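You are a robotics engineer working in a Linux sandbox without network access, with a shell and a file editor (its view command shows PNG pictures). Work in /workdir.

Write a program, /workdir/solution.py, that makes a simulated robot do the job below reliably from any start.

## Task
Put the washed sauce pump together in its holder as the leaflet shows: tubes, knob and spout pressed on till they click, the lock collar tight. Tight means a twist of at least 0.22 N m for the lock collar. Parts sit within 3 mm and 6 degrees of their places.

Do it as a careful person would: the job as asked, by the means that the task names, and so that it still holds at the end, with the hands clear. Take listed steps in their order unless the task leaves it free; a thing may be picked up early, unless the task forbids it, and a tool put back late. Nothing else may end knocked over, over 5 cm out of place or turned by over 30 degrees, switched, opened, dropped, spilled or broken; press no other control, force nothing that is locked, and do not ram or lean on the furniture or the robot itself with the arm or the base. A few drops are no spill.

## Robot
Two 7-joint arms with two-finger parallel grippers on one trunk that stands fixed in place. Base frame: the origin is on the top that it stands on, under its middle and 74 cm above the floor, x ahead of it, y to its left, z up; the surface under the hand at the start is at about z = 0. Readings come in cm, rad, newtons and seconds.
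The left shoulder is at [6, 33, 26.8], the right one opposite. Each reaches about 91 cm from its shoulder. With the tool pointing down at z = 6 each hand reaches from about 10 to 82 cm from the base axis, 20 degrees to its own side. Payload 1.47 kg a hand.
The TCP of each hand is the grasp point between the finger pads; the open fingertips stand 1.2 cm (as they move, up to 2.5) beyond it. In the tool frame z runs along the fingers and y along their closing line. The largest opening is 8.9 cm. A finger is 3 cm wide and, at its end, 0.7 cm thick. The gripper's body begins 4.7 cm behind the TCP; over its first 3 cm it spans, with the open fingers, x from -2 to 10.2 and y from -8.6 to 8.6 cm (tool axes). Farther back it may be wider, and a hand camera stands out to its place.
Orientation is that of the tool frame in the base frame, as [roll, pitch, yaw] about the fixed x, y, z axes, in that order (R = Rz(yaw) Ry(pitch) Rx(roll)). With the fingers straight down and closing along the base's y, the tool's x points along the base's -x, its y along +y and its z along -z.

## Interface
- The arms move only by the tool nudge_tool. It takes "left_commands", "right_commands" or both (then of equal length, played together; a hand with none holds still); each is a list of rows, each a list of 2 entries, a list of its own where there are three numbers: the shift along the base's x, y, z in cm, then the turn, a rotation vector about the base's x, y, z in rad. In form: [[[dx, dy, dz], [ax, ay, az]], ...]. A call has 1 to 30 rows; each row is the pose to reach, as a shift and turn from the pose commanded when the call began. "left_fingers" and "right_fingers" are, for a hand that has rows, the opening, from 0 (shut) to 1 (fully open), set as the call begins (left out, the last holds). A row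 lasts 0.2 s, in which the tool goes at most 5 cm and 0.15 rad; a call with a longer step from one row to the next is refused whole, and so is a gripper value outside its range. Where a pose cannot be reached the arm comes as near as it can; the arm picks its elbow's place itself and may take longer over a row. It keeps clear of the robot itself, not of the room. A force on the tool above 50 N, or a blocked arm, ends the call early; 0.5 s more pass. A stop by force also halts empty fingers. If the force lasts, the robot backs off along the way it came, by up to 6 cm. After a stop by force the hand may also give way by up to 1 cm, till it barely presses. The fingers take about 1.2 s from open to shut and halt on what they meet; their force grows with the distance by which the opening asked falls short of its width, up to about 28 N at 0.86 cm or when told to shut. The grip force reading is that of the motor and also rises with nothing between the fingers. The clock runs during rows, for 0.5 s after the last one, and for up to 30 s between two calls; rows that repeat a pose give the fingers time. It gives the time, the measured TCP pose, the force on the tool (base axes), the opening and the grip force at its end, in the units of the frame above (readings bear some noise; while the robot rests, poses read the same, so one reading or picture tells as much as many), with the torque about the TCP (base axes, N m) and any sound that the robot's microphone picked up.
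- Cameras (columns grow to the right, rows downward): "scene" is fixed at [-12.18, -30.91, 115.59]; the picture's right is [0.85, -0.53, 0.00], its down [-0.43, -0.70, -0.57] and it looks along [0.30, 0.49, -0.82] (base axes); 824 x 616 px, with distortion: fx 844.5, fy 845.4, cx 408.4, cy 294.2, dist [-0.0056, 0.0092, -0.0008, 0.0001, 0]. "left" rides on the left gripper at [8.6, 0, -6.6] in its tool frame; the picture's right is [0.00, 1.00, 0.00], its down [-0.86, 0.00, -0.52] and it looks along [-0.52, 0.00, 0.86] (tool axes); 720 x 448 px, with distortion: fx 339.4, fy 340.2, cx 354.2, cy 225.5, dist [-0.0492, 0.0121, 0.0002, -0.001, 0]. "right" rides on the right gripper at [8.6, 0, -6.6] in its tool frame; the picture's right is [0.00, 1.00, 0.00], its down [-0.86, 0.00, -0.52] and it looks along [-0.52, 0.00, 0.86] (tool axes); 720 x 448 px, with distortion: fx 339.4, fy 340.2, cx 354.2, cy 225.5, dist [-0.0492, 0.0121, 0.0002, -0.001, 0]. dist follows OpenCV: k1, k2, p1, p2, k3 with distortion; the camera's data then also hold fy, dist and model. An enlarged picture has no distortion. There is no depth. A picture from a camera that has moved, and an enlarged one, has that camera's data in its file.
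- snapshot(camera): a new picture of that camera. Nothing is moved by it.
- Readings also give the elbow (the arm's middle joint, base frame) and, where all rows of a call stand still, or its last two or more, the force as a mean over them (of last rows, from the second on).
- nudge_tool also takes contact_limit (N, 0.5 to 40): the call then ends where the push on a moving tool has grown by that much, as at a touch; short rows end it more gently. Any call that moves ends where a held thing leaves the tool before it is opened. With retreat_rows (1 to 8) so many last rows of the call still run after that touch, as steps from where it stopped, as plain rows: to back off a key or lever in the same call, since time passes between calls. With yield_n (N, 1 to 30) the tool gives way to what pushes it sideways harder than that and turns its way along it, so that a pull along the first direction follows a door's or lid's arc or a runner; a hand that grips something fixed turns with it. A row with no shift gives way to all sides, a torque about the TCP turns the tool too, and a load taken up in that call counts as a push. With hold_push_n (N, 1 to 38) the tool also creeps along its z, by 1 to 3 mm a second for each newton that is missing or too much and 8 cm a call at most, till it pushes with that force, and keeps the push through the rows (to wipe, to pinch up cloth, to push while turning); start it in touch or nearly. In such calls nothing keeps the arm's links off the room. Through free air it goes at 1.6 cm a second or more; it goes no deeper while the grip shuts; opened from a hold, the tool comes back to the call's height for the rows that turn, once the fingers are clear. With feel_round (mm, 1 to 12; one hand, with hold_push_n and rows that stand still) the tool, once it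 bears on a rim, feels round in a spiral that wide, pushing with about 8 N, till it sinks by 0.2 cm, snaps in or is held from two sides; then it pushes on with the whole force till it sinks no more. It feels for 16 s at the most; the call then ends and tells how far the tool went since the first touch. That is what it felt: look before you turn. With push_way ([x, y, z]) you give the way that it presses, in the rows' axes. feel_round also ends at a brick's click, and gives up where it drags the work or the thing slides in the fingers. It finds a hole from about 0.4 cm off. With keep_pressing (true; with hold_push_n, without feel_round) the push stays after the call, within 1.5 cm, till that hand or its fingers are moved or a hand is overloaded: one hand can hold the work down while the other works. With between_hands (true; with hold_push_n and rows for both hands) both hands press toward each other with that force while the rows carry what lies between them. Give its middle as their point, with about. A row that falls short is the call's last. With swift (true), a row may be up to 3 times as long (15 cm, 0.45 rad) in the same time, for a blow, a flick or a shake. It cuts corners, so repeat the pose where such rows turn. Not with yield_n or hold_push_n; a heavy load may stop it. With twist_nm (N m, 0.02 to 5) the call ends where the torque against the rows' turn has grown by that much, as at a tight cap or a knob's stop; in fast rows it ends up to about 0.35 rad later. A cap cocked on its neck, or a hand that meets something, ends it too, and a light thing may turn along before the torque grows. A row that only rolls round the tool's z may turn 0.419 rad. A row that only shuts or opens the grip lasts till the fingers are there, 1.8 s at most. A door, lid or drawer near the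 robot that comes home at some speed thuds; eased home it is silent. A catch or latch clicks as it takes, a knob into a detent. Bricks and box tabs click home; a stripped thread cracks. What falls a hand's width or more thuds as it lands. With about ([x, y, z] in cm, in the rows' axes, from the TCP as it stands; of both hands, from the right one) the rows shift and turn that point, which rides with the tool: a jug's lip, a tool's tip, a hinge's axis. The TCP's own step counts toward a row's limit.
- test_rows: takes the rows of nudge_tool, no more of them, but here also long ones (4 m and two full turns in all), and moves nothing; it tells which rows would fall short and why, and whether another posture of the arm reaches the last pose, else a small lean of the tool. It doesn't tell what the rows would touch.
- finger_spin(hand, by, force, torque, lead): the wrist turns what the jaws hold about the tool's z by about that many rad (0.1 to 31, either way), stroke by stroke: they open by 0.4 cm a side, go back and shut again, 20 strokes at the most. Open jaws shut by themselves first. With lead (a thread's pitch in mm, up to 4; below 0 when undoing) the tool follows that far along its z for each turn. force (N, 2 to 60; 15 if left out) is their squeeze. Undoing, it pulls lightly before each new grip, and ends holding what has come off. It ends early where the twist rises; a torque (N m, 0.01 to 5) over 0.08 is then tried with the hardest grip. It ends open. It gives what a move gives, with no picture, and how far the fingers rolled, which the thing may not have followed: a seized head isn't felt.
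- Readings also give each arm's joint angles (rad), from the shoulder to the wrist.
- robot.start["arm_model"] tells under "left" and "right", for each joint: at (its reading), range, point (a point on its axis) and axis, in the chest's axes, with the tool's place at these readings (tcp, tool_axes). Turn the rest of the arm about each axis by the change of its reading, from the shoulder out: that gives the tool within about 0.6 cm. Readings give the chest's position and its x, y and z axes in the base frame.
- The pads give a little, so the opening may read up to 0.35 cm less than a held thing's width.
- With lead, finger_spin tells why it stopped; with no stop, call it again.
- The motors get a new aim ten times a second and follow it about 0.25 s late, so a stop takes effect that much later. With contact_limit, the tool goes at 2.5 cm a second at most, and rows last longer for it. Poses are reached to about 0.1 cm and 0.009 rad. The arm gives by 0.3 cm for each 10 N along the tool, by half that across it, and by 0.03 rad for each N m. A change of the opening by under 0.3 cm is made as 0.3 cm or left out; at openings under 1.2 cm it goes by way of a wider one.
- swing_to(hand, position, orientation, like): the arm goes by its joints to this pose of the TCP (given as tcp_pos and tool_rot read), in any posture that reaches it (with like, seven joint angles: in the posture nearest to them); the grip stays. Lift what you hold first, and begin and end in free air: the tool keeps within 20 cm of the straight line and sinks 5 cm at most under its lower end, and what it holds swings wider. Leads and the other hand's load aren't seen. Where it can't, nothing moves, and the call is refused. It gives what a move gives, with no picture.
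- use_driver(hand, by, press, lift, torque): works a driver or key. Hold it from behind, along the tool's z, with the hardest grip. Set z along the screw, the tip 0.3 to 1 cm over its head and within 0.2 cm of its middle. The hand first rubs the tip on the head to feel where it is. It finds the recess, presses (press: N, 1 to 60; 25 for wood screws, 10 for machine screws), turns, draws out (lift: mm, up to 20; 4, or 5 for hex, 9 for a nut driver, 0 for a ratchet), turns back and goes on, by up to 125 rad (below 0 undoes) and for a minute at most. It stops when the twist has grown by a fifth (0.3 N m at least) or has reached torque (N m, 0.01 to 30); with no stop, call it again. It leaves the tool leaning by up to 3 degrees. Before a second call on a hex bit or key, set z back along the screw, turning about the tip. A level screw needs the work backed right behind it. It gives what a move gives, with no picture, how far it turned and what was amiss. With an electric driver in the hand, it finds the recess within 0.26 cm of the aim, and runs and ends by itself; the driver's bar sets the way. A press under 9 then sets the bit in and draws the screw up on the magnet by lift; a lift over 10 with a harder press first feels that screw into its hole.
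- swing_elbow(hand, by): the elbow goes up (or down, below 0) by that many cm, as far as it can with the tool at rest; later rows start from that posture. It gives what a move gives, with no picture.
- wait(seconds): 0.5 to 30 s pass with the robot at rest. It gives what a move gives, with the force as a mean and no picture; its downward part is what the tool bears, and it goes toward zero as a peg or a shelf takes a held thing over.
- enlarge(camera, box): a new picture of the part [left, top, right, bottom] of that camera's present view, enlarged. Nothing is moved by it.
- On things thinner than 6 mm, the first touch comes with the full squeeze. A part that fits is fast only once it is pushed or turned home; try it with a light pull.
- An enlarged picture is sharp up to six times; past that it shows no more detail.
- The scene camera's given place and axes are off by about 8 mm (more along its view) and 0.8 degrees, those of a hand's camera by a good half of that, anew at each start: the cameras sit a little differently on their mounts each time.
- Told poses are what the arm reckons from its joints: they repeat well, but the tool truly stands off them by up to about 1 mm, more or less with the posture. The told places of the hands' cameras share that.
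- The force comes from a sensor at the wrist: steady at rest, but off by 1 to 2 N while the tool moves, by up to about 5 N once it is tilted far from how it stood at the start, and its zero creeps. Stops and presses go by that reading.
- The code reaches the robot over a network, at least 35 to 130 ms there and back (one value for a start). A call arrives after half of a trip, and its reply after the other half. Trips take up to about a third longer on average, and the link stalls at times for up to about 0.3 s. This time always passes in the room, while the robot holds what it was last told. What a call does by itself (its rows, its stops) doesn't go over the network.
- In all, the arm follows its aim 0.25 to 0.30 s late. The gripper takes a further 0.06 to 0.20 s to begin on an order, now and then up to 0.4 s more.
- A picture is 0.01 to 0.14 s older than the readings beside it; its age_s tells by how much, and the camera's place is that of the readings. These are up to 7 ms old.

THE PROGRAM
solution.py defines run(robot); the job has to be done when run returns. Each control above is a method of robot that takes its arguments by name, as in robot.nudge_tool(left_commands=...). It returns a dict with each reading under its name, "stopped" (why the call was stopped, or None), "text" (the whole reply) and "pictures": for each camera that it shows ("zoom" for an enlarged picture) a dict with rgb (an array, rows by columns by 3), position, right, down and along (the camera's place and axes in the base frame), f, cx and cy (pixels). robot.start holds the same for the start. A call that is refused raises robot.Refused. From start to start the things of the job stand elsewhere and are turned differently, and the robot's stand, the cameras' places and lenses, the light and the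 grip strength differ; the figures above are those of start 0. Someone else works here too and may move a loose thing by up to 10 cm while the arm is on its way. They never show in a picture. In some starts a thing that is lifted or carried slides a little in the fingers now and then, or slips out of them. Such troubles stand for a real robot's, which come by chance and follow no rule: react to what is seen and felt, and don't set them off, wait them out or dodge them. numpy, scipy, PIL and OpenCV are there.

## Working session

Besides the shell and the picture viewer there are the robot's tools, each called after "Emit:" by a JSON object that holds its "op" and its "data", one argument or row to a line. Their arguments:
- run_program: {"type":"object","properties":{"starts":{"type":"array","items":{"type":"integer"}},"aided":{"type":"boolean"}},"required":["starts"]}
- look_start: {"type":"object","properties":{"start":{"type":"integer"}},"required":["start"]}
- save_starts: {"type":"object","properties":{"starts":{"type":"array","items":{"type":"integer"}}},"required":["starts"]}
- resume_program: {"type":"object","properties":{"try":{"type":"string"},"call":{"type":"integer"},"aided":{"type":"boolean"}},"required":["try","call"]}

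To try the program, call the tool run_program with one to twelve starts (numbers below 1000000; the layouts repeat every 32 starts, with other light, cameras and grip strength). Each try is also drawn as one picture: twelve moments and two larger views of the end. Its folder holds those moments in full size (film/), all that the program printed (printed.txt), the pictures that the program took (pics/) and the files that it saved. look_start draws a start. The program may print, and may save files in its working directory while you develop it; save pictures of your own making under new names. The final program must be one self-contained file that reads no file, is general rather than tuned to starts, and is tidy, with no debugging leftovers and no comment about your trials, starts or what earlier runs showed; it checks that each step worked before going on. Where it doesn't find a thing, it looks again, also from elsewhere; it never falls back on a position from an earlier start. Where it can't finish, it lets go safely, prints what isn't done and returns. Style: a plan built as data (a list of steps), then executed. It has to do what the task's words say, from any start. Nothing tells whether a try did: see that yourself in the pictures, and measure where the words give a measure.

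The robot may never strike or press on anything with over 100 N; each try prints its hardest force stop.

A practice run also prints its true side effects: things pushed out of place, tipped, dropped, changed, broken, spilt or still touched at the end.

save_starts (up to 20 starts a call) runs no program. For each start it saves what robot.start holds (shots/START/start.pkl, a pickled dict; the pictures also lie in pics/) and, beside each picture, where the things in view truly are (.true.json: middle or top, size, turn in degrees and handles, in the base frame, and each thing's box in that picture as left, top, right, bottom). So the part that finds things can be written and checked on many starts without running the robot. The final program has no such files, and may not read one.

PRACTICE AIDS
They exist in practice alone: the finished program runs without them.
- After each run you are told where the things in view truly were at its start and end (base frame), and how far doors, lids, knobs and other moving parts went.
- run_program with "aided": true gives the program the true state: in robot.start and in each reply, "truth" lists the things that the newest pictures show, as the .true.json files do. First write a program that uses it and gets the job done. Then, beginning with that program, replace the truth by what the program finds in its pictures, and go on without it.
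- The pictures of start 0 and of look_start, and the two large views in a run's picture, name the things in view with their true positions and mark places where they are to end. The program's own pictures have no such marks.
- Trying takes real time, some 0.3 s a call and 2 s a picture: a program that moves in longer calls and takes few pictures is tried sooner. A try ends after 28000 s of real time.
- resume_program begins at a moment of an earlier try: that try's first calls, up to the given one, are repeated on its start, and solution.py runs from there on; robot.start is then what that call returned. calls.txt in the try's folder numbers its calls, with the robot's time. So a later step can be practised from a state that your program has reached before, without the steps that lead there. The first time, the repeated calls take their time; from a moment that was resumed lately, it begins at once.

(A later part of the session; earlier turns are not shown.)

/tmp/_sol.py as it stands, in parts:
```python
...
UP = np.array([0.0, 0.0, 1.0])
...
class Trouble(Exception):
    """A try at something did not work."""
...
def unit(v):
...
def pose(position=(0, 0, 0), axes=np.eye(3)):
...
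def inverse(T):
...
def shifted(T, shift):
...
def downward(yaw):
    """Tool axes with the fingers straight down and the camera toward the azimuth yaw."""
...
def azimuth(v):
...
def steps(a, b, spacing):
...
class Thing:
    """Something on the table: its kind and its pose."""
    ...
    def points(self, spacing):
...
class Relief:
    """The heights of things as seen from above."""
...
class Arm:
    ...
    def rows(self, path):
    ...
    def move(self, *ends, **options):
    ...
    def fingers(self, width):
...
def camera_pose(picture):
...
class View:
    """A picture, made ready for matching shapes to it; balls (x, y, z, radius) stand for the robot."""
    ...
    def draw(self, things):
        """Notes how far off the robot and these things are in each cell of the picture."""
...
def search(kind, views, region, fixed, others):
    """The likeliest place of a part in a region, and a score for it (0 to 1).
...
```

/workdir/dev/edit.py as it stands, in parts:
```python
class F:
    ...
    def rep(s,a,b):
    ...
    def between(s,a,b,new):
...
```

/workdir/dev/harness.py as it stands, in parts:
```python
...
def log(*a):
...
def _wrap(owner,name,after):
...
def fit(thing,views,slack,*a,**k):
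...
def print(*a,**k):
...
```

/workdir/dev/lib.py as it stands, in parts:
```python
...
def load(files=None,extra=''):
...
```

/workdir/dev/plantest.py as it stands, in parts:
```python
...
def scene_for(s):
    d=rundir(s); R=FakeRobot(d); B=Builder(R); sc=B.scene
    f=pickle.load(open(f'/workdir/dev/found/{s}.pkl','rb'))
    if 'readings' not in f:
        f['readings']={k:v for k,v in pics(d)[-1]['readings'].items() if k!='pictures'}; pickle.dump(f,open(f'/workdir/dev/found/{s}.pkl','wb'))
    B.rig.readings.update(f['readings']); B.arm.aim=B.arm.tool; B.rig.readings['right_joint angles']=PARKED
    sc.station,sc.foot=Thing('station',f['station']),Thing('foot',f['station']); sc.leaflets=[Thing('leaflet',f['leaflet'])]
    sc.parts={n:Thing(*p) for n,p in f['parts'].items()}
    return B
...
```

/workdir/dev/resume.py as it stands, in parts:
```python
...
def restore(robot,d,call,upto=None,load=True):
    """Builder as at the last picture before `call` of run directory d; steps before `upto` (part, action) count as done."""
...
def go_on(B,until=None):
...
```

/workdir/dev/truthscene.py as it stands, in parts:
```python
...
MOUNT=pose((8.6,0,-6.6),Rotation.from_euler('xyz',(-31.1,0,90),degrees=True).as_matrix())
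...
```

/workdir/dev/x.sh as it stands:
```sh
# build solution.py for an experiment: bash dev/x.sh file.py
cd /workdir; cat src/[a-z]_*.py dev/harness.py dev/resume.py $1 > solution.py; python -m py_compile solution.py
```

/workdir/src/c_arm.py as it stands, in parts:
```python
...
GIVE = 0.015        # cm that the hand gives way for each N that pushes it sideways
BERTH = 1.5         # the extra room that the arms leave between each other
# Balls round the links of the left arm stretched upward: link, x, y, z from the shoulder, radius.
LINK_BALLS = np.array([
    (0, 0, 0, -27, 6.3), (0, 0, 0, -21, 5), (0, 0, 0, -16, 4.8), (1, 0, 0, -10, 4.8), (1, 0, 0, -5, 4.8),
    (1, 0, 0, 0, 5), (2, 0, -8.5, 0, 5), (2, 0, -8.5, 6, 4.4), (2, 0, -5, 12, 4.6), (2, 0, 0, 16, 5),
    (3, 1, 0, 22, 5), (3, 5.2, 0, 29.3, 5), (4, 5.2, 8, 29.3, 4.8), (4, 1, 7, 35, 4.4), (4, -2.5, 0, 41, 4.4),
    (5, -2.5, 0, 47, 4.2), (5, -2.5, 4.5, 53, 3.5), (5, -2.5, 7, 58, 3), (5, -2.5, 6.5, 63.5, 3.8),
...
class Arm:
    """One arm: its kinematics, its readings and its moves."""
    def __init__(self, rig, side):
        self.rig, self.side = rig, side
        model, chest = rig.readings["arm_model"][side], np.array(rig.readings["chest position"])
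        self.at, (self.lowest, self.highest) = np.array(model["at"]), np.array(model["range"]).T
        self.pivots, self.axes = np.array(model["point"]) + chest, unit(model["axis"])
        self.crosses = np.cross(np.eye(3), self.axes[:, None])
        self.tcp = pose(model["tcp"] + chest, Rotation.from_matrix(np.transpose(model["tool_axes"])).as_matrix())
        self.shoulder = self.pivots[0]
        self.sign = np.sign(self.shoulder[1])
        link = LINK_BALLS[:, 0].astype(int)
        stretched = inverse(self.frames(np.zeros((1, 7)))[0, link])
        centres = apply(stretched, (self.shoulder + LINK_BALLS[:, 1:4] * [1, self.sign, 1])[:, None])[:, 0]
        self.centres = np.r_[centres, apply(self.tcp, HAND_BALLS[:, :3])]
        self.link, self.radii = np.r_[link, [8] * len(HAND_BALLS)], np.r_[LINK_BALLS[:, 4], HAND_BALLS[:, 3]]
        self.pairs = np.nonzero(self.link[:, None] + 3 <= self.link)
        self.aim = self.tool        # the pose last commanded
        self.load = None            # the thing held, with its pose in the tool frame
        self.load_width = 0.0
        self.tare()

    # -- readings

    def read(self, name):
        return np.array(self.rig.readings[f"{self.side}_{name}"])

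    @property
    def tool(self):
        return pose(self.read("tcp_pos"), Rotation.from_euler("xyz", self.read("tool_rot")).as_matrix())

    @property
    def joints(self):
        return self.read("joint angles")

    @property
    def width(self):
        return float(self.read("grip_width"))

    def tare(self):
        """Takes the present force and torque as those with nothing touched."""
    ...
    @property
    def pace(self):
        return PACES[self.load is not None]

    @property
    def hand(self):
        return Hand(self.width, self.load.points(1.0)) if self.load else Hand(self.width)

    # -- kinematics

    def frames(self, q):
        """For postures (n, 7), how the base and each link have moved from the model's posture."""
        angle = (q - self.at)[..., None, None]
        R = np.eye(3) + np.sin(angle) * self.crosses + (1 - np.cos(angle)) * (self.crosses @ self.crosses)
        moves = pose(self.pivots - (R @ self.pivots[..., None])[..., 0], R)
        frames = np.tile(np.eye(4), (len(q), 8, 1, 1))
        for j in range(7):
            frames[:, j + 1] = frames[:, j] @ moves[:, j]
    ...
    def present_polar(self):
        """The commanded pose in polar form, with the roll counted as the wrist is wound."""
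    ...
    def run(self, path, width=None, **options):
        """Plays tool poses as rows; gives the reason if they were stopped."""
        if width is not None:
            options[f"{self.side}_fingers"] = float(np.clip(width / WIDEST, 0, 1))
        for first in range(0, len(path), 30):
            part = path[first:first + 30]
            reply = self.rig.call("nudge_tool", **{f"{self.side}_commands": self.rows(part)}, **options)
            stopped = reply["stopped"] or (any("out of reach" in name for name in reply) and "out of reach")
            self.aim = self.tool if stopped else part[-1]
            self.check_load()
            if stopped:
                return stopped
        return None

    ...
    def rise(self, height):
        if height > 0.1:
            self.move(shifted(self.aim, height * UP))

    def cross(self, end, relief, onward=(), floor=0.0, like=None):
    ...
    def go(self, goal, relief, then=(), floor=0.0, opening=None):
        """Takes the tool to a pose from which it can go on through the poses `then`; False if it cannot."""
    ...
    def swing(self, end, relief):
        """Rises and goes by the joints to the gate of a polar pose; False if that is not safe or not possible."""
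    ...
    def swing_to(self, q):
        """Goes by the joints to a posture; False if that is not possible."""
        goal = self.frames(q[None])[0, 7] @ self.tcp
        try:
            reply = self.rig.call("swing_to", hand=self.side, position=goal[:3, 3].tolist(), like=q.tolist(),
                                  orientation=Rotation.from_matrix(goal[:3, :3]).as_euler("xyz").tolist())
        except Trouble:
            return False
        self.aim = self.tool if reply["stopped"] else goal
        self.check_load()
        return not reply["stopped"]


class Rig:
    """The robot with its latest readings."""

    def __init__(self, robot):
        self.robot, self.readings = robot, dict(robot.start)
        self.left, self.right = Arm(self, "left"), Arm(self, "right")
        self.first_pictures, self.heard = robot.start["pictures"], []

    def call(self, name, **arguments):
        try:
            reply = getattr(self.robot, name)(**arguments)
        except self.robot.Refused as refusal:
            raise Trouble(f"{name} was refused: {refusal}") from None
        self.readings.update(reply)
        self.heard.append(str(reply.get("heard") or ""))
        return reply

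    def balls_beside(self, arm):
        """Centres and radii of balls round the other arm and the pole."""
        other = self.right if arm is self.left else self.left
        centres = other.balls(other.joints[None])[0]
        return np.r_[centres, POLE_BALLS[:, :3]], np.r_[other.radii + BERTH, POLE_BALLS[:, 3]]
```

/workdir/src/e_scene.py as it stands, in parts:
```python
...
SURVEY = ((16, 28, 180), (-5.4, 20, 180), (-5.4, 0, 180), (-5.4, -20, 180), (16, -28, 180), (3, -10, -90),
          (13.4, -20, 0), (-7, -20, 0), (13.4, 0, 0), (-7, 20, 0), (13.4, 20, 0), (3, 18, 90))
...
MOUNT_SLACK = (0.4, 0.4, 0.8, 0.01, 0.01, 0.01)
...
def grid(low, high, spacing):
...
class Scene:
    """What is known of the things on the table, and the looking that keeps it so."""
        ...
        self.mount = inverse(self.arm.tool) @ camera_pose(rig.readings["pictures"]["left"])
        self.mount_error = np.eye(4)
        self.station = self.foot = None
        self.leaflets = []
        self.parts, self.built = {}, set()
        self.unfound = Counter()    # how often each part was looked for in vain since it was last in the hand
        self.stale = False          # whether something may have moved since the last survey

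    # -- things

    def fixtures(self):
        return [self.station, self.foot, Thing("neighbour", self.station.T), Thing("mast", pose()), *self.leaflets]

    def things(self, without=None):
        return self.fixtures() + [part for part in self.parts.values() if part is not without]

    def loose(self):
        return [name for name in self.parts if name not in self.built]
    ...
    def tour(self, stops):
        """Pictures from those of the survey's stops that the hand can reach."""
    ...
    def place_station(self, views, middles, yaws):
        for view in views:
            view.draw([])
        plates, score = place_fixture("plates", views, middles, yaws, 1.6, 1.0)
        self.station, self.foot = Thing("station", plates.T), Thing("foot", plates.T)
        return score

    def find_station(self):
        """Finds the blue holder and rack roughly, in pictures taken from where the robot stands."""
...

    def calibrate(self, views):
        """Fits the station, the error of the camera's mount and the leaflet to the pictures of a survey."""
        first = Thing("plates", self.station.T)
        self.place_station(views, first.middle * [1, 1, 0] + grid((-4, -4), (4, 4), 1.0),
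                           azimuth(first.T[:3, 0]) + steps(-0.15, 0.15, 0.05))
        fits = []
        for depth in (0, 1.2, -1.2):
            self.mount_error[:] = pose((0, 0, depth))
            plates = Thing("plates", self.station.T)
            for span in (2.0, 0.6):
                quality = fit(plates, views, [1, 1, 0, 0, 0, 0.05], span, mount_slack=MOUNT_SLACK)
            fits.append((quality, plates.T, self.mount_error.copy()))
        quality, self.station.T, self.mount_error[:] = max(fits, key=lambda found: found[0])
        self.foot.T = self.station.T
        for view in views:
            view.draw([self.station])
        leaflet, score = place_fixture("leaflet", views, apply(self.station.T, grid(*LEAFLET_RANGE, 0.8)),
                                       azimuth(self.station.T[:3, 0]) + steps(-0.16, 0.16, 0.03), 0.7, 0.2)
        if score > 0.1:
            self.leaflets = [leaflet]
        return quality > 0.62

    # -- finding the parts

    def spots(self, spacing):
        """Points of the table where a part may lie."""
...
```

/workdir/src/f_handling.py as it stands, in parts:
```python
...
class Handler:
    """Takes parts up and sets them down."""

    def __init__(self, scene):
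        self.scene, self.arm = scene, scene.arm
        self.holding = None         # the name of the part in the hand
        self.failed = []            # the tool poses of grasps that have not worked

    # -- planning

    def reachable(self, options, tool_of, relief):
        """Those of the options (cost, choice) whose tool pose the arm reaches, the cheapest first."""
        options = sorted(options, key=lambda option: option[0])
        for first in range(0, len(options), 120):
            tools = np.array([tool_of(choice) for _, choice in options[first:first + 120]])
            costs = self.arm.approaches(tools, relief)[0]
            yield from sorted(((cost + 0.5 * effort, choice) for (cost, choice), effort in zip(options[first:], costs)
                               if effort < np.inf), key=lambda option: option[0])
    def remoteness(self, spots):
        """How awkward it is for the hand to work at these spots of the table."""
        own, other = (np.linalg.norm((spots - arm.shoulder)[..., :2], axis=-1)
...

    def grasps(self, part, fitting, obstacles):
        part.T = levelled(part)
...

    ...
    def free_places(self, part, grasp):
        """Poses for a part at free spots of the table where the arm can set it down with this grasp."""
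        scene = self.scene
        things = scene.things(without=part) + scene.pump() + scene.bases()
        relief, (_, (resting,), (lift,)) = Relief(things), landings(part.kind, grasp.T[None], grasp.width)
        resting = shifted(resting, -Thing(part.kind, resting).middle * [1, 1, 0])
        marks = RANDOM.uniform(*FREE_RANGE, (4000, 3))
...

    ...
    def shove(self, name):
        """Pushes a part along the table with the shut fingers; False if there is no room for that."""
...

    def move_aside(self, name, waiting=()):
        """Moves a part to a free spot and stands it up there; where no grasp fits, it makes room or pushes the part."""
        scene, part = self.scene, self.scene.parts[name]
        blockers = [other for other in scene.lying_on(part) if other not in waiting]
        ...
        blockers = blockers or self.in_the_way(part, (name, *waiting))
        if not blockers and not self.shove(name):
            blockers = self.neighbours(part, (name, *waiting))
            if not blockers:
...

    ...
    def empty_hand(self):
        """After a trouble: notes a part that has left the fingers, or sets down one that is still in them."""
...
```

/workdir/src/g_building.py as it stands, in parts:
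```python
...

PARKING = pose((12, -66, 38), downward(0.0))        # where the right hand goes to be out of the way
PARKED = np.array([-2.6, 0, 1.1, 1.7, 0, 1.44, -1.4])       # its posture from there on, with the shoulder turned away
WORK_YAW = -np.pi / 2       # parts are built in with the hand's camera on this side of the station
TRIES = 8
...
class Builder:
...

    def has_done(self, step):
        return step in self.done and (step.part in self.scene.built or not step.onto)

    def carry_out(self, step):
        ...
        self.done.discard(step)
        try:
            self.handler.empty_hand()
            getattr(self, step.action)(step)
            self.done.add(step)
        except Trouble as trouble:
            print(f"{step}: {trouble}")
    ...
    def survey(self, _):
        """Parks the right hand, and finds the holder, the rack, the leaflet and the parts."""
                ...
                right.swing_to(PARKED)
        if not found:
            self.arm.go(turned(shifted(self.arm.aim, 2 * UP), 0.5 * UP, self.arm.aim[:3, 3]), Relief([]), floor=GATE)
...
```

```bash
cd /workdir && cat > dev/x2.py <<'E'
import re
def first_short(B,a,path):
    t=B.rig.robot.r.test_rows(**{a.side+'_commands':a.rows(path)})['text']
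    if 'every row' in t: return 'ok'
    return re.search(r'short: (.*)',t).group(1)[:110]
def run(robot):
    B=restore(robot,'031_start197',220,load=False); a=B.arm
    base=np.array([6,-33,0.]); out=unit((a.aim[:3,3]-base)*[1,1,0])
    def probe(tag):
        for o,u in ((0,1),(0.2,1),(0.5,1),(1,1),(2,1),(1,0.2)):
            log(tag,o,u,first_short(B,a,[shifted(a.aim,k*0.5*unit(o*out+u*UP)) for k in range(1,25)]))
    probe('held')
    a.move(shifted(a.aim,2*out+1*UP)); probe('2 out')
    for back in (0,0.5,1,1.5,2):
        log('back',back,first_short(B,a,[shifted(a.aim,-back*out+k*0.5*UP) for k in range(0,25)]))
    a.move(shifted(a.aim,-1*UP)); a.fingers(4.6); a.move(shifted(a.aim,3*UP)); a.fingers(2.6)
    for back in (1,2,2.5,3):
        log('empty back',back,first_short(B,a,[shifted(a.aim,-back*out+k*0.5*UP) for k in range(-6,19)]))
E
bash dev/x.sh dev/x2.py; python - <<'E'
import json,glob,numpy as np
for s in range(32):
    seen={}
    for f in glob.glob(f'/workdir/shots/{s}/pics/*.true.json'):
        j=json.load(open(f)); j=j if isinstance(j,list) else j.get('things',j)
        for t in j: seen[(t['name'],tuple(np.round(t['centre'],0)))]=t
    for (n,_),t in seen.items():
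        c=np.array(t['centre'][:2])
        for b in ((6,33),(6,-33),(0,0)):
            if np.linalg.norm(c-b)<16: print(s%32,n,c,b,round(np.linalg.norm(c-b),1))
E
cat dev/slips.py; python dev/slips.py 2>&1 | tail -40
```

```text
0 portion ring [ 9.1 11.2] (0, 0) 14.4
1 pump cover [17.8 39.8] (6, 33) 13.6
2 pump barrel [20.4 31.8] (6, 33) 14.4
3 lock collar [20.2 34.2] (6, 33) 14.3
4 portion ring [20.6 37.3] (6, 33) 15.2
4 red knob [14.6 40.4] (6, 33) 11.3
5 valve ball [11.5 -4.2] (0, 0) 12.2
5 portion ring [ 13.3 -27.3] (6, -33) 9.3
5 pump barrel [16.1 22.9] (6, 33) 14.3
6 valve ball [17.7 41.8] (6, 33) 14.6
6 plunger [17.1 34.8] (6, 33) 11.2
8 valve ball [17.4 42.8] (6, 33) 15.0
8 portion ring [20.  31.2] (6, 33) 14.1
9 valve ball [18.5 28.5] (6, 33) 13.3
11 pump barrel [16.7 25.1] (6, 33) 13.3
12 pump cover [13.2  8.2] (0, 0) 15.5
12 lock collar [  5.  -13.4] (0, 0) 14.3
13 valve ball [ 3.4 10.8] (0, 0) 11.3
14 red knob [16.3 43.6] (6, 33) 14.8
15 return spring [16.7 28.3] (6, 33) 11.7
15 portion ring [11.4 10. ] (0, 0) 15.2
16 valve ball [ 8.7 21.8] (6, 33) 11.5
16 portion ring [13.1 -5.6] (0, 0) 14.2
17 pump cover [13.9  6.2] (0, 0) 15.2
17 swivel spout [10. -4.] (0, 0) 10.8
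18 plunger [15.   1.2] (0, 0) 15.0
18 red knob [12.2 -6.3] (0, 0) 13.7
21 valve ball [8.1 9.6] (0, 0) 12.6
21 portion ring [11.8  4.6] (0, 0) 12.7
21 lock collar [  9.9 -11.3] (0, 0) 15.0
22 return spring [15.2 21.2] (6, 33) 15.0
22 lock collar [ 5.1 20. ] (6, 33) 13.0
22 red knob [12.2  7.2] (0, 0) 14.2
22 swivel spout [ 9.3 -2.3] (0, 0) 9.6
23 portion ring [16.6 24.6] (6, 33) 13.5
23 lock collar [19.  40.4] (6, 33) 15.0
26 plunger [12.9 -3. ] (0, 0) 13.2
27 portion ring [ 7.2 11.6] (0, 0) 13.7
27 pump barrel [15.  45.8] (6, 33) 15.6
29 valve ball [18.9 40.3] (6, 33) 14.8
30 portion ring [ 13.7 -21.2] (6, -33) 14.1
31 portion ring [11.4  1.2] (0, 0) 11.5
"""where slipped parts ended: python dev/slips.py START..."""
import sys,re; sys.path.insert(0,'/workdir/dev')
from rec import *
np.set_printoptions(precision=1,suppress=True)
for s in sys.argv[1:]:
    R=list(stream(rdir(s)+'/replies.pkl')); L=open(rdir(s)+'/log.txt').read().splitlines(); n=0
    for l in L:
        m=re.match(r'(\d+) ',l)
        if m: n=int(m.group(1)); last=l
        m=re.search(r'the (\w+) left the fingers',l)
        if m:
            kind=m.group(1); p=R[n][1]['left_tcp_pos']; 
            prev=next(R[k][1] for k in range(n-1,0,-1) if isinstance(R[k][1],dict) and 'left_tcp_pos' in R[k][1])
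            seen={}
            for k in range(n+1,min(n+75,len(R))):
                T=R[k][1].get('truth') if isinstance(R[k][1],dict) else None
                for t in T or []:
                    if kind in t['name']: seen.setdefault(tuple(np.round(t['centre']).astype(int).tolist()),(k,t['tilt']))
            print(s,n,kind,'from',np.array(prev['left_tcp_pos']),'slip at',np.array(p),f"dt {R[n][1]['t']-prev['t']:.1f}",'->',list(seen.items())[:4])
```

Emit:
{"op": "resume_program", "data": {
  "try": "031_start197",
  "call": 220,
  "aided": true
}}

```text
start 197: the program ran to its end; ended at 356 s after 27 calls; force stops 0; side effects: none; picture: runs/033_start197/film.png
truly, at the start (base frame, cm): valve ball middle [57.5, 28.6, 0.7], turned 130.0 degrees; return spring middle [36.7, 10.1, 1.2], turned -177.0 degrees; plunger middle [32.2, 19.2, 5.8], turned -123.0 degrees; pump cover middle [46.4, 6.3, 1.6], turned -104.0 degrees; portion ring middle [13.3, -27.3, 0.6], turned -15.0 degrees; portion ring middle [45.8, -11.6, 0.6], turned 9.0 degrees; pump barrel middle [16.1, 22.9, 2.1], turned -153.0 degrees; outlet tube middle [44.5, 17.5, 6.8], turned -90.0 degrees; lock collar middle [14.0, -9.9, 0.9], turned -128.0 degrees; red knob middle [25.6, -13.5, 1.5], turned -171.0 degrees; swivel spout middle [36.4, -18.7, 1.6], turned -124.0 degrees; valve foot middle [30.0, 1.5, 2.3], turned -90.0 degrees; sauce pump leaflet middle [61.4, 1.5, 13.3], turned -90.0 degrees; grey wash jet middle [35.0, -41.5, 1.8], turned -90.0 degrees; brass rinse nozzle middle [40.0, -41.5, 1.8], turned -90.0 degrees; grey wash jet middle [45.0, -41.5, 1.8], turned -90.0 degrees
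truly, at the end (base frame, cm): valve ball middle [30.0, 3.5, 3.3], turned -18.0 degrees; valve ball middle [29.9, -1.4, 3.3], turned -133.0 degrees; return spring middle [40.7, 9.7, 2.3], turned 22.0 degrees; plunger middle [32.2, 19.2, 5.8], turned -123.0 degrees; pump cover middle [36.8, 36.4, 0.4], turned 173.0 degrees; portion ring middle [14.7, -25.9, 0.6], turned -15.0 degrees; portion ring middle [45.8, -11.6, 0.6], turned 9.0 degrees; pump barrel middle [17.0, 2.0, 5.0], turned -87.0 degrees; outlet tube middle [44.5, 17.5, 6.8], turned -90.0 degrees; lock collar middle [14.0, -9.9, 0.9], turned -128.0 degrees; red knob middle [25.6, -13.5, 1.5], turned -171.0 degrees; swivel spout middle [36.4, -18.7, 1.6], turned -124.0 degrees; valve foot middle [30.0, 1.5, 2.3], turned -90.0 degrees; wide wash arm middle [23.5, -70.5, 1.2], turned -90.0 degrees
```

```bash
cd /workdir && cut -c1-200 runs/033_start197/log.txt; python dev/slips.py $(seq 176 187) 189 190 191 220 $(seq 192 201) 2>&1 | cut -c1-220
```

```text
held 0 1 row 1, 2, 3, 4, 5, 6, 7, 8, 9, 10, 11, 12, 13, 14, 15, 16, 17, 18, 19, 20, 21, 22, 23, 24 (row 1: the arm woul
held 0.2 1 row 1, 2, 3, 4, 5, 6, 7, 8, 9, 10, 11, 12, 13, 14, 15, 16, 17, 18, 19, 20, 21, 22, 23, 24 (row 1: the arm woul
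held 0.5 1 row 1 (row 1: the arm would meet the robot's body; short by 0.3 cm and 0.0 rad; another posture of the arm rea
held 1 1 ok
held 2 1 ok
held 1 0.2 ok
2 t349 nul 1  p 15.52 -25.07 3.96 r 3.136 -1.049 -2.353 F 0.1 0.3 0.2 M 0.0 -0.02 0.01 w 2.6  
2 out 0 1 ok
2 out 0.2 1 ok
2 out 0.5 1 ok
2 out 1 1 ok
2 out 2 1 ok
2 out 1 0.2 ok
back 0 ok
back 0.5 ok
back 1 ok
back 1.5 ok
back 2 row 1, 2, 3, 4, 5, 6, 7, 8, 9, 10, 11, 12, 13, 14, 15, 16, 17, 18, 19, 20, 21, 22, 23, 24, 25 (row 1: the arm 
3 t352 nul 1  p 15.57 -25.05 2.95 r 3.136 -1.049 -2.353 F 0.0 0.7 0.2 M -0.03 -0.02 0.07 w 2.6  
4 t353 nul 1 fingers=0.52 p 15.55 -25.03 2.93 r 3.136 -1.047 -2.352 F 0.2 0.6 0.2 M -0.02 0.0 0.04 w 4.6  
5 t354 nul 1  p 15.6 -25.02 5.92 r 3.134 -1.047 -2.349 F -0.2 0.3 0.4 M 0.01 -0.05 0.07 w 4.6  
6 t355 nul 1 fingers=0.29 p 15.56 -25.04 5.98 r 3.136 -1.048 -2.353 F -0.1 0.5 0.0 M -0.03 -0.01 0.07 w 2.6  
empty back 1 ok
empty back 2 row 2, 3, 4, 5, 6, 7, 8, 9, 10, 11, 12, 13, 14, 15, 16, 17, 18, 19, 20, 21, 22, 23, 24, 25 (row 2: the arm wou
empty back 2.5 row 1, 2, 3, 4, 5, 6, 7, 8, 9, 10, 11, 12, 13, 14, 15, 16, 17, 18, 19, 20, 21, 22, 23, 24, 25 (row 1: the arm 
empty back 3 row 1, 2, 3, 4, 5, 6, 7, 8, 9, 10, 11, 12, 13, 14, 15, 16, 17, 18, 19, 20, 21, 22, 23, 24, 25 (row 1: the arm 
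182 181 collar from [ 5.  19.9  3.1] slip at [ 5.  19.9  5.7] dt 1.3 -> []
183 365 tube from [30.2 28.3 17.3] slip at [42.  11.2 14.3] dt 7.1 -> [((33, 8, 1), (366, 92)), ((33, 8, 4), (438, 92))]
183 441 tube from [37.8  7.2  5.4] slip at [37.8  7.2 11.1] dt 2.4 -> [((34, 8, 1), (442, 92))]
183 946 knob from [33.4 16.1  6. ] slip at [33.4 16.6 13.7] dt 1.7 -> [((20, 18, 2), (947, 180))]
189 272 spout from [34.8 41.  30.8] slip at [30.5 50.2 30.8] dt 2.4 -> [((32, 40, 2), (273, 90)), ((32, 40, 5), (344, 90)), ((21, 61, 6), (346, 93))]
189 649 ring from [33.8 14.5  5.2] slip at [33.7 14.5 11.9] dt 1.8 -> [((30, 34, 6), (650, 0)), ((34, 14, 1), (650, 0)), ((26, 7, 1), (650, 0))]
190 169 barrel from [ 26.7 -15.6  12.9] slip at [28.9 -8.5 16.4] dt 2.3 -> [((27, -15, 2), (170, 87)), ((27, -15, 4), (233, 87)), ((25, -17, 7), (235, 11)), ((24, -17, 6), (236, 0))]
193 182 ring from [19.1 18.4  5.6] slip at [22.2 10.5  5.1] dt 3.5 -> [((11, 60, 2), (183, 0)), ((25, 19, 1), (183, 0)), ((21, 13, 1), (183, 0))]
193 277 barrel from [18.5 71.5 13. ] slip at [28.8 57.7 14.9] dt 3.4 -> [((24, 69, 2), (278, 87)), ((24, 69, 4), (341, 87)), ((15, 68, 6), (343, 0)), ((15, 68, 5), (347, 0))]
196 593 ring from [44.  45.6  5.3] slip at [40.2 43.3 14.2] dt 2.4 -> [((41, 43, 1), (594, 180)), ((30, 38, 14), (594, 0)), ((41, 43, 3), (656, 180)), ((42, 23, 2), (658, 180))]
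199 406 cover from [ 15.8 -18.1   2.4] slip at [ 15.8 -18.1   4.9] dt 1.6 -> [((14, -17, 0), (407, 0)), ((14, -17, 3), (477, 0)), ((30, 6, 21), (479, 0))]
200 201 ring from [20.  31.3  5.8] slip at [27.  27.8  9.7] dt 2.4 -> [((52, 62, 2), (202, 0)), ((38, 21, 1), (202, 0)), ((12, 28, 1), (202, 0))]
```

```bash
cd /workdir && python - <<'E'
import cv2,numpy as np
ims=[cv2.resize(cv2.imread(f'shots/{s}/pics/000_scene.png'),None,fx=0.62,fy=0.62) for s in (0,1,2,5,8,12)]
cv2.imwrite('dev/m0.png',np.vstack([np.hstack(ims[:3]),np.hstack(ims[3:])]))
E
grep -n "mount\b\|mount_error\|rig.left\|rig.right\|\"left\"\|self.arm\b *[,=]" src/*.py dev/harness.py dev/resume.py dev/rec.py dev/plantest.py | grep -v "^src/d_vision" | cut -c1-190
```

```text
src/c_arm.py:375:        self.left, self.right = Arm(self, "left"), Arm(self, "right")
src/e_scene.py:39:        self.rig, self.arm = rig, rig.left
src/e_scene.py:40:        self.mount = inverse(self.arm.tool) @ camera_pose(rig.readings["pictures"]["left"])
src/e_scene.py:41:        self.mount_error = np.eye(4)
src/e_scene.py:98:                for arm in (self.rig.left, self.rig.right)]
src/e_scene.py:99:        view = View(picture, self.mount_error if own else np.eye(4), np.concatenate(arms + [POLE_BALLS]))
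src/e_scene.py:101:            view.tool = view.told @ inverse(self.mount)
src/e_scene.py:108:        lens = self.rig.first_pictures["left"]
src/e_scene.py:110:            points = local(self.arm.tool @ self.mount @ self.mount_error, np.concatenate(things))
src/e_scene.py:119:                return self.view(self.rig.call("enlarge", camera="left", box=box)["pictures"]["zoom"])
src/e_scene.py:120:        return self.view(self.rig.call("snapshot", camera="left")["pictures"]["left"])
src/e_scene.py:124:        arm, relief, views = self.arm, Relief(self.things()), []
src/e_scene.py:143:        pictures = [self.rig.call("snapshot", camera=name)["pictures"][name] for name in ("scene", "left", "right")]
src/e_scene.py:152:        """Fits the station, the error of the camera's mount and the leaflet to the pictures of a survey."""
src/e_scene.py:158:            self.mount_error[:] = pose((0, 0, depth))
src/e_scene.py:162:            fits.append((quality, plates.T, self.mount_error.copy()))
src/e_scene.py:163:        quality, self.station.T, self.mount_error[:] = max(fits, key=lambda found: found[0])
src/e_scene.py:181:        return [Thing("base", pose(arm.shoulder * [1, 1, 0])) for arm in (self.rig.left, self.rig.right)]
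src/f_handling.py:189:        self.scene, self.arm = scene, scene.arm
src/f_handling.py:207:                      for arm in (self.arm, self.scene.rig.right))
src/f_handling.py:304:        arm, scene, part = self.arm, self.scene, self.scene.parts[name]
src/f_handling.py:331:        arm, part = self.arm, self.scene.parts.pop(name)
src/f_handling.py:342:        arm, scene, relief = self.arm, self.scene, Relief(self.scene.things())
src/f_handling.py:364:        arm, ball = self.arm, self.scene.parts[name]
src/f_handling.py:392:        arm, scene, name = self.arm, self.scene, self.holding
src/f_handling.py:413:        arm, scene = self.arm, self.scene
src/g_building.py:48:        self.arm, self.scene = self.rig.left, Scene(self.rig)
src/g_building.py:87:        scene, right = self.scene, self.rig.right
src/g_building.py:157:        arm, scene = self.arm, self.scene
src/g_building.py:182:        arm, scene = self.arm, self.scene
src/g_building.py:191:        arm, rims = self.arm, 0
src/g_building.py:217:        arm, scene = self.arm, self.scene
src/g_building.py:263:        arm, scene, part = self.arm, self.scene, self.scene.parts[step.part]
src/g_building.py:320:        arm, part, opening = self.arm, self.scene.parts[step.part], 2.6 * (step.part == "barrel")
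src/g_building.py:342:        arm, seat = self.arm, self.scene.seat(step.part)
src/g_building.py:376:        arm, width, seat = self.arm, FITTING["collar"][0], self.scene.seat(step.part)[:3, 3]
src/g_building.py:405:        arm, greatest = self.arm, 0.0
dev/harness.py:60:_wrap(Scene,'calibrate',lambda r,s,v:log('  CALIB',r,len(v),s.station.T[:3,3],s.mount_error[:3,3],len(s.leaflets)))
dev/harness.py:80:                         load=s.arm.load and (s.arm.load.kind,s.arm.load.T),mount_error=s.mount_error.copy(),step=DEV.get('step'),aim=s.arm.aim),f)
dev/resume.py:11:    B.rig.call('wait',seconds=0.5); B.arm.aim=B.arm.tool; B.rig.right.aim=B.rig.right.tool
dev/resume.py:13:    sc.parts={k:Thing(*p) for k,p in st['parts'].items()}; sc.built=set(st['built']); sc.mount_error[:]=st['mount_error']
dev/rec.py:31:        sc.parts={k:S.Thing(*p) for k,p in st['parts'].items()}; sc.built=set(st['built']); sc.mount_error[:]=st['mount_error']
```

View /workdir/dev/m0.png

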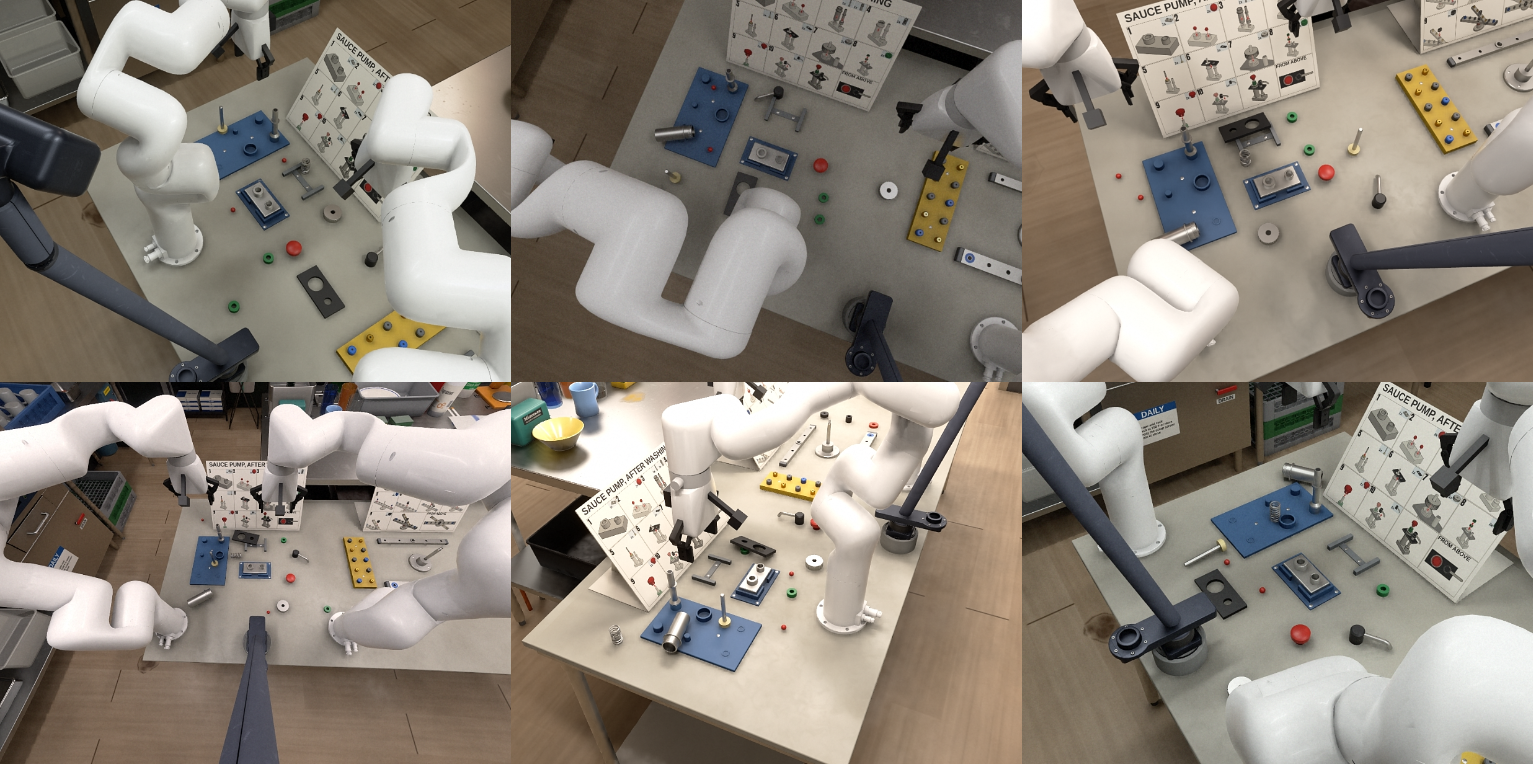

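```bash
cd /workdir && cat > /tmp/ed2.py <<'E'
import sys; sys.path.insert(0,'/workdir/dev')
from edit import F
c=F('c_arm.py')
c.rep('''BERTH = 1.5         # the extra room that the arms leave between each other
''','''BERTH = 1.5         # the extra room that the arms leave between each other
REACH = (16, 68)    # the hand works well from so near to so far from its shoulder
OUT_OF_REACH = "out of reach"
# Where the left hand goes to be out of the way, and the arm's posture from there on, with the shoulder turned away.
PARKING, PARKED = np.array([12.0, 66.0, 38.0]), np.array([2.6, 0, -1.1, 1.7, 0, 1.44, 1.4])
''')
c.rep('''        self.aim = self.tool        # the pose last commanded
''','''        self.mount, self.mount_error = inverse(self.tool) @ camera_pose(rig.first_pictures[side]), np.eye(4)
        self.calibrated = self.parked = False
        self.aim = self.tool        # the pose last commanded
''')
c.rep('''    # -- kinematics
''','''    def outward(self, points):
        """The level vectors from the arm's base to points."""
        return (points - self.shoulder) * [1, 1, 0]

    def distance(self, points):
        return np.linalg.norm(self.outward(points), axis=-1)

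    # -- kinematics
''')
c.rep('''(any("out of reach" in name for name in reply) and "out of reach")''','''(any(OUT_OF_REACH in name for name in reply) and OUT_OF_REACH)''')
c.rep('''        if height > 0.1:
            self.move(shifted(self.aim, height * UP))
''','''        """Goes straight up, or up and away from an arm's base that is too near for that."""
        if height > 0.1 and self.move(shifted(self.aim, height * UP)) == OUT_OF_REACH:
            for arm in self.rig.arms:
                if arm.distance(self.aim[:3, 3]) < REACH[0]:
                    away = 1.5 * unit(arm.outward(self.aim[:3, 3]))
                    self.move(shifted(self.aim, away + UP), shifted(self.aim, away + height * UP))
''')
c.rep('''        return not reply["stopped"]

''','''        return not reply["stopped"]

    def park(self):
        """Takes the hand out to its own side, high enough for wherever a leaflet stands; False if it cannot."""
        leaflets = Relief([Thing("leaflet", pose((50, y, 0))) for y in (-50, -10, 30, 70)])
        if not self.parked and self.go(pose(PARKING * [1, self.sign, 1], downward(0.0)), leaflets, floor=28):
            self.swing_to(PARKED * self.sign ** np.arange(1, 8))
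            self.parked = True
        return self.parked

''')
c.between('''class Rig:''','''    def call(self, name''','''class Rig:
    """The robot with its latest readings.  One arm works while the other is parked."""

    def __init__(self, robot):
        self.robot, self.readings = robot, dict(robot.start)
        self.first_pictures, self.heard = robot.start["pictures"], []
        self.left, self.right = self.arms = Arm(self, "left"), Arm(self, "right")
        self.working = self.left

    def other(self, arm):
        return self.right if arm is self.left else self.left

''')
c.rep('''        other = self.right if arm is self.left else self.left
        centres''','''        other = self.other(arm)
        centres''')

e=F('e_scene.py')
e.rep('''        self.rig, self.arm = rig, rig.left
        self.mount = inverse(self.arm.tool) @ camera_pose(rig.readings["pictures"]["left"])
        self.mount_error = np.eye(4)
''','''        self.rig = rig
''')
e.rep('''    # -- things
''','''    @property
    def arm(self):
        return self.rig.working

    # -- things
''')
e.rep('''                for arm in (self.rig.left, self.rig.right)]
        view = View(picture, self.mount_error if''','''                for arm in self.rig.arms]
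        view = View(picture, self.arm.mount_error if''')
e.rep('inverse(self.mount)','inverse(self.arm.mount)')
e.rep('''        lens = self.rig.first_pictures["left"]
''','''        arm, lens = self.arm, self.rig.first_pictures[self.arm.side]
''')
e.rep('self.arm.tool @ self.mount @ self.mount_error','arm.tool @ arm.mount @ arm.mount_error')
e.rep('camera="left", box=box','camera=arm.side, box=box')
e.rep('''camera="left")["pictures"]["left"])''','''camera=arm.side)["pictures"][arm.side])''')
e.between('''    def calibrate(self, views):''','''        for view in views:
            view.draw([self.station])''','''    def fit_mount(self, views):
        """Fits the error of the camera's mount to a survey; gives the station's pose, or None if that does not fit."""
        arm, fits = self.arm, []
        for depth in (0, 1.2, -1.2):
            arm.mount_error[:] = pose((0, 0, depth))
            plates = Thing("plates", self.station.T)
            for span in (2.0, 0.6):
                quality = fit(plates, views, [1, 1, 0, 0, 0, 0.05], span, mount_slack=MOUNT_SLACK)
            fits.append((quality, plates.T, arm.mount_error.copy()))
        quality, station, arm.mount_error[:] = max(fits, key=lambda found: found[0])
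        arm.calibrated = quality > 0.62
        return station

    def calibrate(self, views):
        """Fits the station, the error of the camera's mount and the leaflet to the pictures of a survey."""
        first = Thing("plates", self.station.T)
        self.place_station(views, first.middle * [1, 1, 0] + grid((-4, -4), (4, 4), 1.0),
                           azimuth(first.T[:3, 0]) + steps(-0.15, 0.15, 0.05))
        self.station.T = self.foot.T = self.fit_mount(views)
''')
e.rep('''gives the station's pose, or None if that does not fit."""''','''gives the station's pose as that shows it."""''')
e.rep('        return quality > 0.62\n\n    # -- finding the parts','        return self.arm.calibrated\n\n    # -- finding the parts')
e.rep('for arm in (self.rig.left, self.rig.right)]','for arm in self.rig.arms]')

f=F('f_handling.py')
f.rep('''        self.scene, self.arm = scene, scene.arm
''','''        self.scene, self.rig = scene, scene.rig
''')
f.rep('''    # -- planning
''','''    @property
    def arm(self):
        return self.rig.working

    # -- planning
''')
f.between('''        """How awkward it is for the hand''','''    def grasps(self''','''        """How awkward it is for the working hand and for the left one, which builds, to be at these spots."""
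        strains = [0.3 * (np.abs(arm.distance(spots) - 41) - 13).clip(0) for arm in {self.arm, self.rig.left}]
        return sum(strains) + 0.2 * (24 - self.rig.right.distance(spots)).clip(0)

    def suits_right_arm(self, part):
        """Whether a part lies too near the left arm's base or too far from it, where the right arm may get at it."""
        left, right = (arm.distance(part.middle) for arm in self.rig.arms)
        return self.arm is self.rig.left and not REACH[0] < left < REACH[1] and REACH[0] < right < REACH[1] + 10

''')
f.rep('''    def move_aside(self, name, waiting=()):
        """Moves a part to a free spot and stands it up there; where no grasp fits, it makes room or pushes the part."""
''','''    def work_with(self, arm):
        """Parks the other arm and brings this one out, with its camera fitted."""
        scene = self.scene
        if not self.rig.other(arm).park():
            raise Trouble(f"the {self.rig.other(arm).side} arm could not be parked")
        self.rig.working = arm
        if arm.parked:
            arm.parked = False
            arm.swing(arm.present_polar(), Relief(scene.things()))
            if not arm.calibrated and (views := scene.tour(SURVEY)):
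                scene.fit_mount(views)

    def move_aside(self, name, waiting=()):
        """Moves a part to a free spot and stands it up there.

        Where no grasp fits, it makes room, has the right arm do it, or pushes the part."""
''')
f.rep('''        if not blockers and not self.shove(name):
''','''        if not blockers and self.suits_right_arm(part):
            self.work_with(self.rig.right)
            self.move_aside(name, waiting)
            return self.work_with(self.rig.left)
        if not blockers and not self.shove(name):
''')

g=F('g_building.py')
g.between('PARKING = pose','WORK_YAW =','')
g.rep('''        self.arm, self.scene = self.rig.left, Scene(self.rig)
''','''        self.scene = Scene(self.rig)
''')
g.rep('''    def has_done(self''','''    @property
    def arm(self):
        return self.rig.working

    def has_done(self''')
g.rep('''            self.handler.empty_hand()
            getattr''','''            self.handler.empty_hand()
            if self.arm is self.rig.right:
                self.handler.work_with(self.rig.left)
            getattr''')
g.between('''        scene, right = self.scene, self.rig.right''','''        if not found:''','''        scene = self.scene
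        found = scene.find_station()
        self.rig.right.park()
''')
E
python /tmp/ed2.py && sed -i 's/s\.mount_error/s.arm.mount_error/g' dev/harness.py && sed -i 's/sc\.mount_error/sc.arm.mount_error/g' dev/resume.py dev/rec.py && sed -i "s/B.rig.readings\['right_joint angles'\]=PARKED/B.rig.readings['right_joint angles']=PARKED*(-1.0)**np.arange(1,8)/" dev/plantest.py && sed -i "s/B.rig.right.aim=B.rig.right.tool/B.rig.right.aim=B.rig.right.tool; B.rig.right.parked=B.rig.left.calibrated=True/" dev/resume.py && cat >> dev/harness.py <<'E'
_wrap(Scene,'fit_mount',lambda r,s,v:log('  MOUNT',s.arm.side,s.arm.calibrated,len(v),r[:3,3],s.arm.mount_error[:3,3]))
E
awk 'length>120{print FILENAME":"FNR": "length": "$0}' src/*.py
cat > dev/x2.py <<'E'
def run(robot):
    B=restore(robot,'031_start200',262,upto=('ring 1','lay_ready'),load=False)
    B.scene.parts['ring 1']=Thing('ring',pose((12.31,27.67,0)))
    log({n:p.middle for n,p in B.scene.parts.items()})
    go_on(B,until='knob')
E
grep -n "^26[0-3] " runs/031_start200/log.txt | cut -c1-80; bash dev/x.sh dev/x2.py
```

```text
248:260 t369 nul 15  p 33.1 49.74 30.97 r 3.138 -0.002 1.569 F -0.1 0.3 0.0 M -0
249:262 snapshot camera=left
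267:263 t380 nul 1 fingers=0.0 p 33.12 49.74 30.96 r 3.138 -0.002 1.567 F -0.2 0
```

Emit:
{"op": "resume_program", "data": {
  "try": "031_start200",
  "call": 262,
  "aided": true
}}

```text
start 200: the program ran to its end; ended at 385 s after 7 calls; force stops 0; side effects: none; picture: runs/034_start200/film.png
truly, at the start (base frame, cm): valve ball middle [22.7, 24.6, 0.7], turned -62.0 degrees; valve ball middle [17.4, 42.8, 0.7], turned 144.0 degrees; return spring middle [51.8, 61.9, 2.3], turned -7.0 degrees; plunger middle [30.7, 47.7, 5.8], turned 117.0 degrees; pump cover middle [36.6, 19.1, 1.4], turned -9.0 degrees; portion ring middle [38.3, 20.7, 0.6], turned -166.0 degrees; portion ring middle [20.0, 31.2, 0.6], turned 18.0 degrees; pump barrel middle [39.0, 55.9, 2.9], turned -78.0 degrees; outlet tube middle [44.5, 47.5, 6.8], turned -90.0 degrees; lock collar middle [18.6, 18.3, 0.9], turned 155.0 degrees; red knob middle [23.6, 2.6, 1.5], turned 108.0 degrees; swivel spout middle [32.0, 2.2, 1.6], turned 3.0 degrees; valve foot middle [30.0, 31.5, 2.3], turned -90.0 degrees; sauce pump leaflet middle [58.8, 30.0, 13.3], turned -92.0 degrees; brass rinse nozzle middle [40.0, -11.5, 1.8], turned -90.0 degrees; grey wash jet middle [35.0, -11.5, 1.8], turned -90.0 degrees
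truly, at the end (base frame, cm): valve ball middle [30.1, 28.4, 3.3], turned -133.0 degrees; valve ball middle [30.1, 33.5, 3.3], turned -56.0 degrees; return spring middle [51.8, 61.9, 2.3], turned -7.0 degrees; plunger middle [30.7, 47.7, 5.8], turned 117.0 degrees; pump cover middle [34.9, 12.4, 0.4], turned 155.0 degrees; portion ring middle [38.3, 20.8, 0.6], turned -166.0 degrees; portion ring middle [12.2, 27.5, 0.6], turned 129.0 degrees; pump barrel middle [13.9, 59.7, 5.0], turned 145.0 degrees; outlet tube middle [44.5, 47.5, 6.8], turned -90.0 degrees; lock collar middle [16.5, 10.5, 0.9], turned 157.0 degrees; red knob middle [23.6, 2.6, 1.5], turned 108.0 degrees; swivel spout middle [32.0, 2.2, 1.6], turned 3.0 degrees; brass rinse nozzle middle [25.0, -16.5, 1.8], turned -90.0 degrees; blue drive jet middle [25.0, -11.5, 1.8], turned -90.0 degrees; grey wash jet middle [30.0, -16.5, 1.8], turned -90.0 degrees; brass rinse nozzle middle [30.0, -11.5, 1.8], turned -90.0 degrees
lay ready (ring 1): no grasp was found for the ring
lay ready (ring 1): the right arm could not be parked
lay ready (ring 1): the right arm could not be parked
lay ready (ring 1): the right arm could not be parked
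lay ready (ring 1): the right arm could not be parked
lay ready (ring 1): the right arm could not be parked
lay ready (ring 1): the right arm could not be parked
lay ready (ring 1): the right arm could not be parked
left ['ring 1', 'ring 2', 'knob', 'spout', 'barrel', 'tube', 'spring', 'plunger', 'cover', 'collar', 'ring 1', 'ring 2', 'knob', 'spout', 'spout']
```

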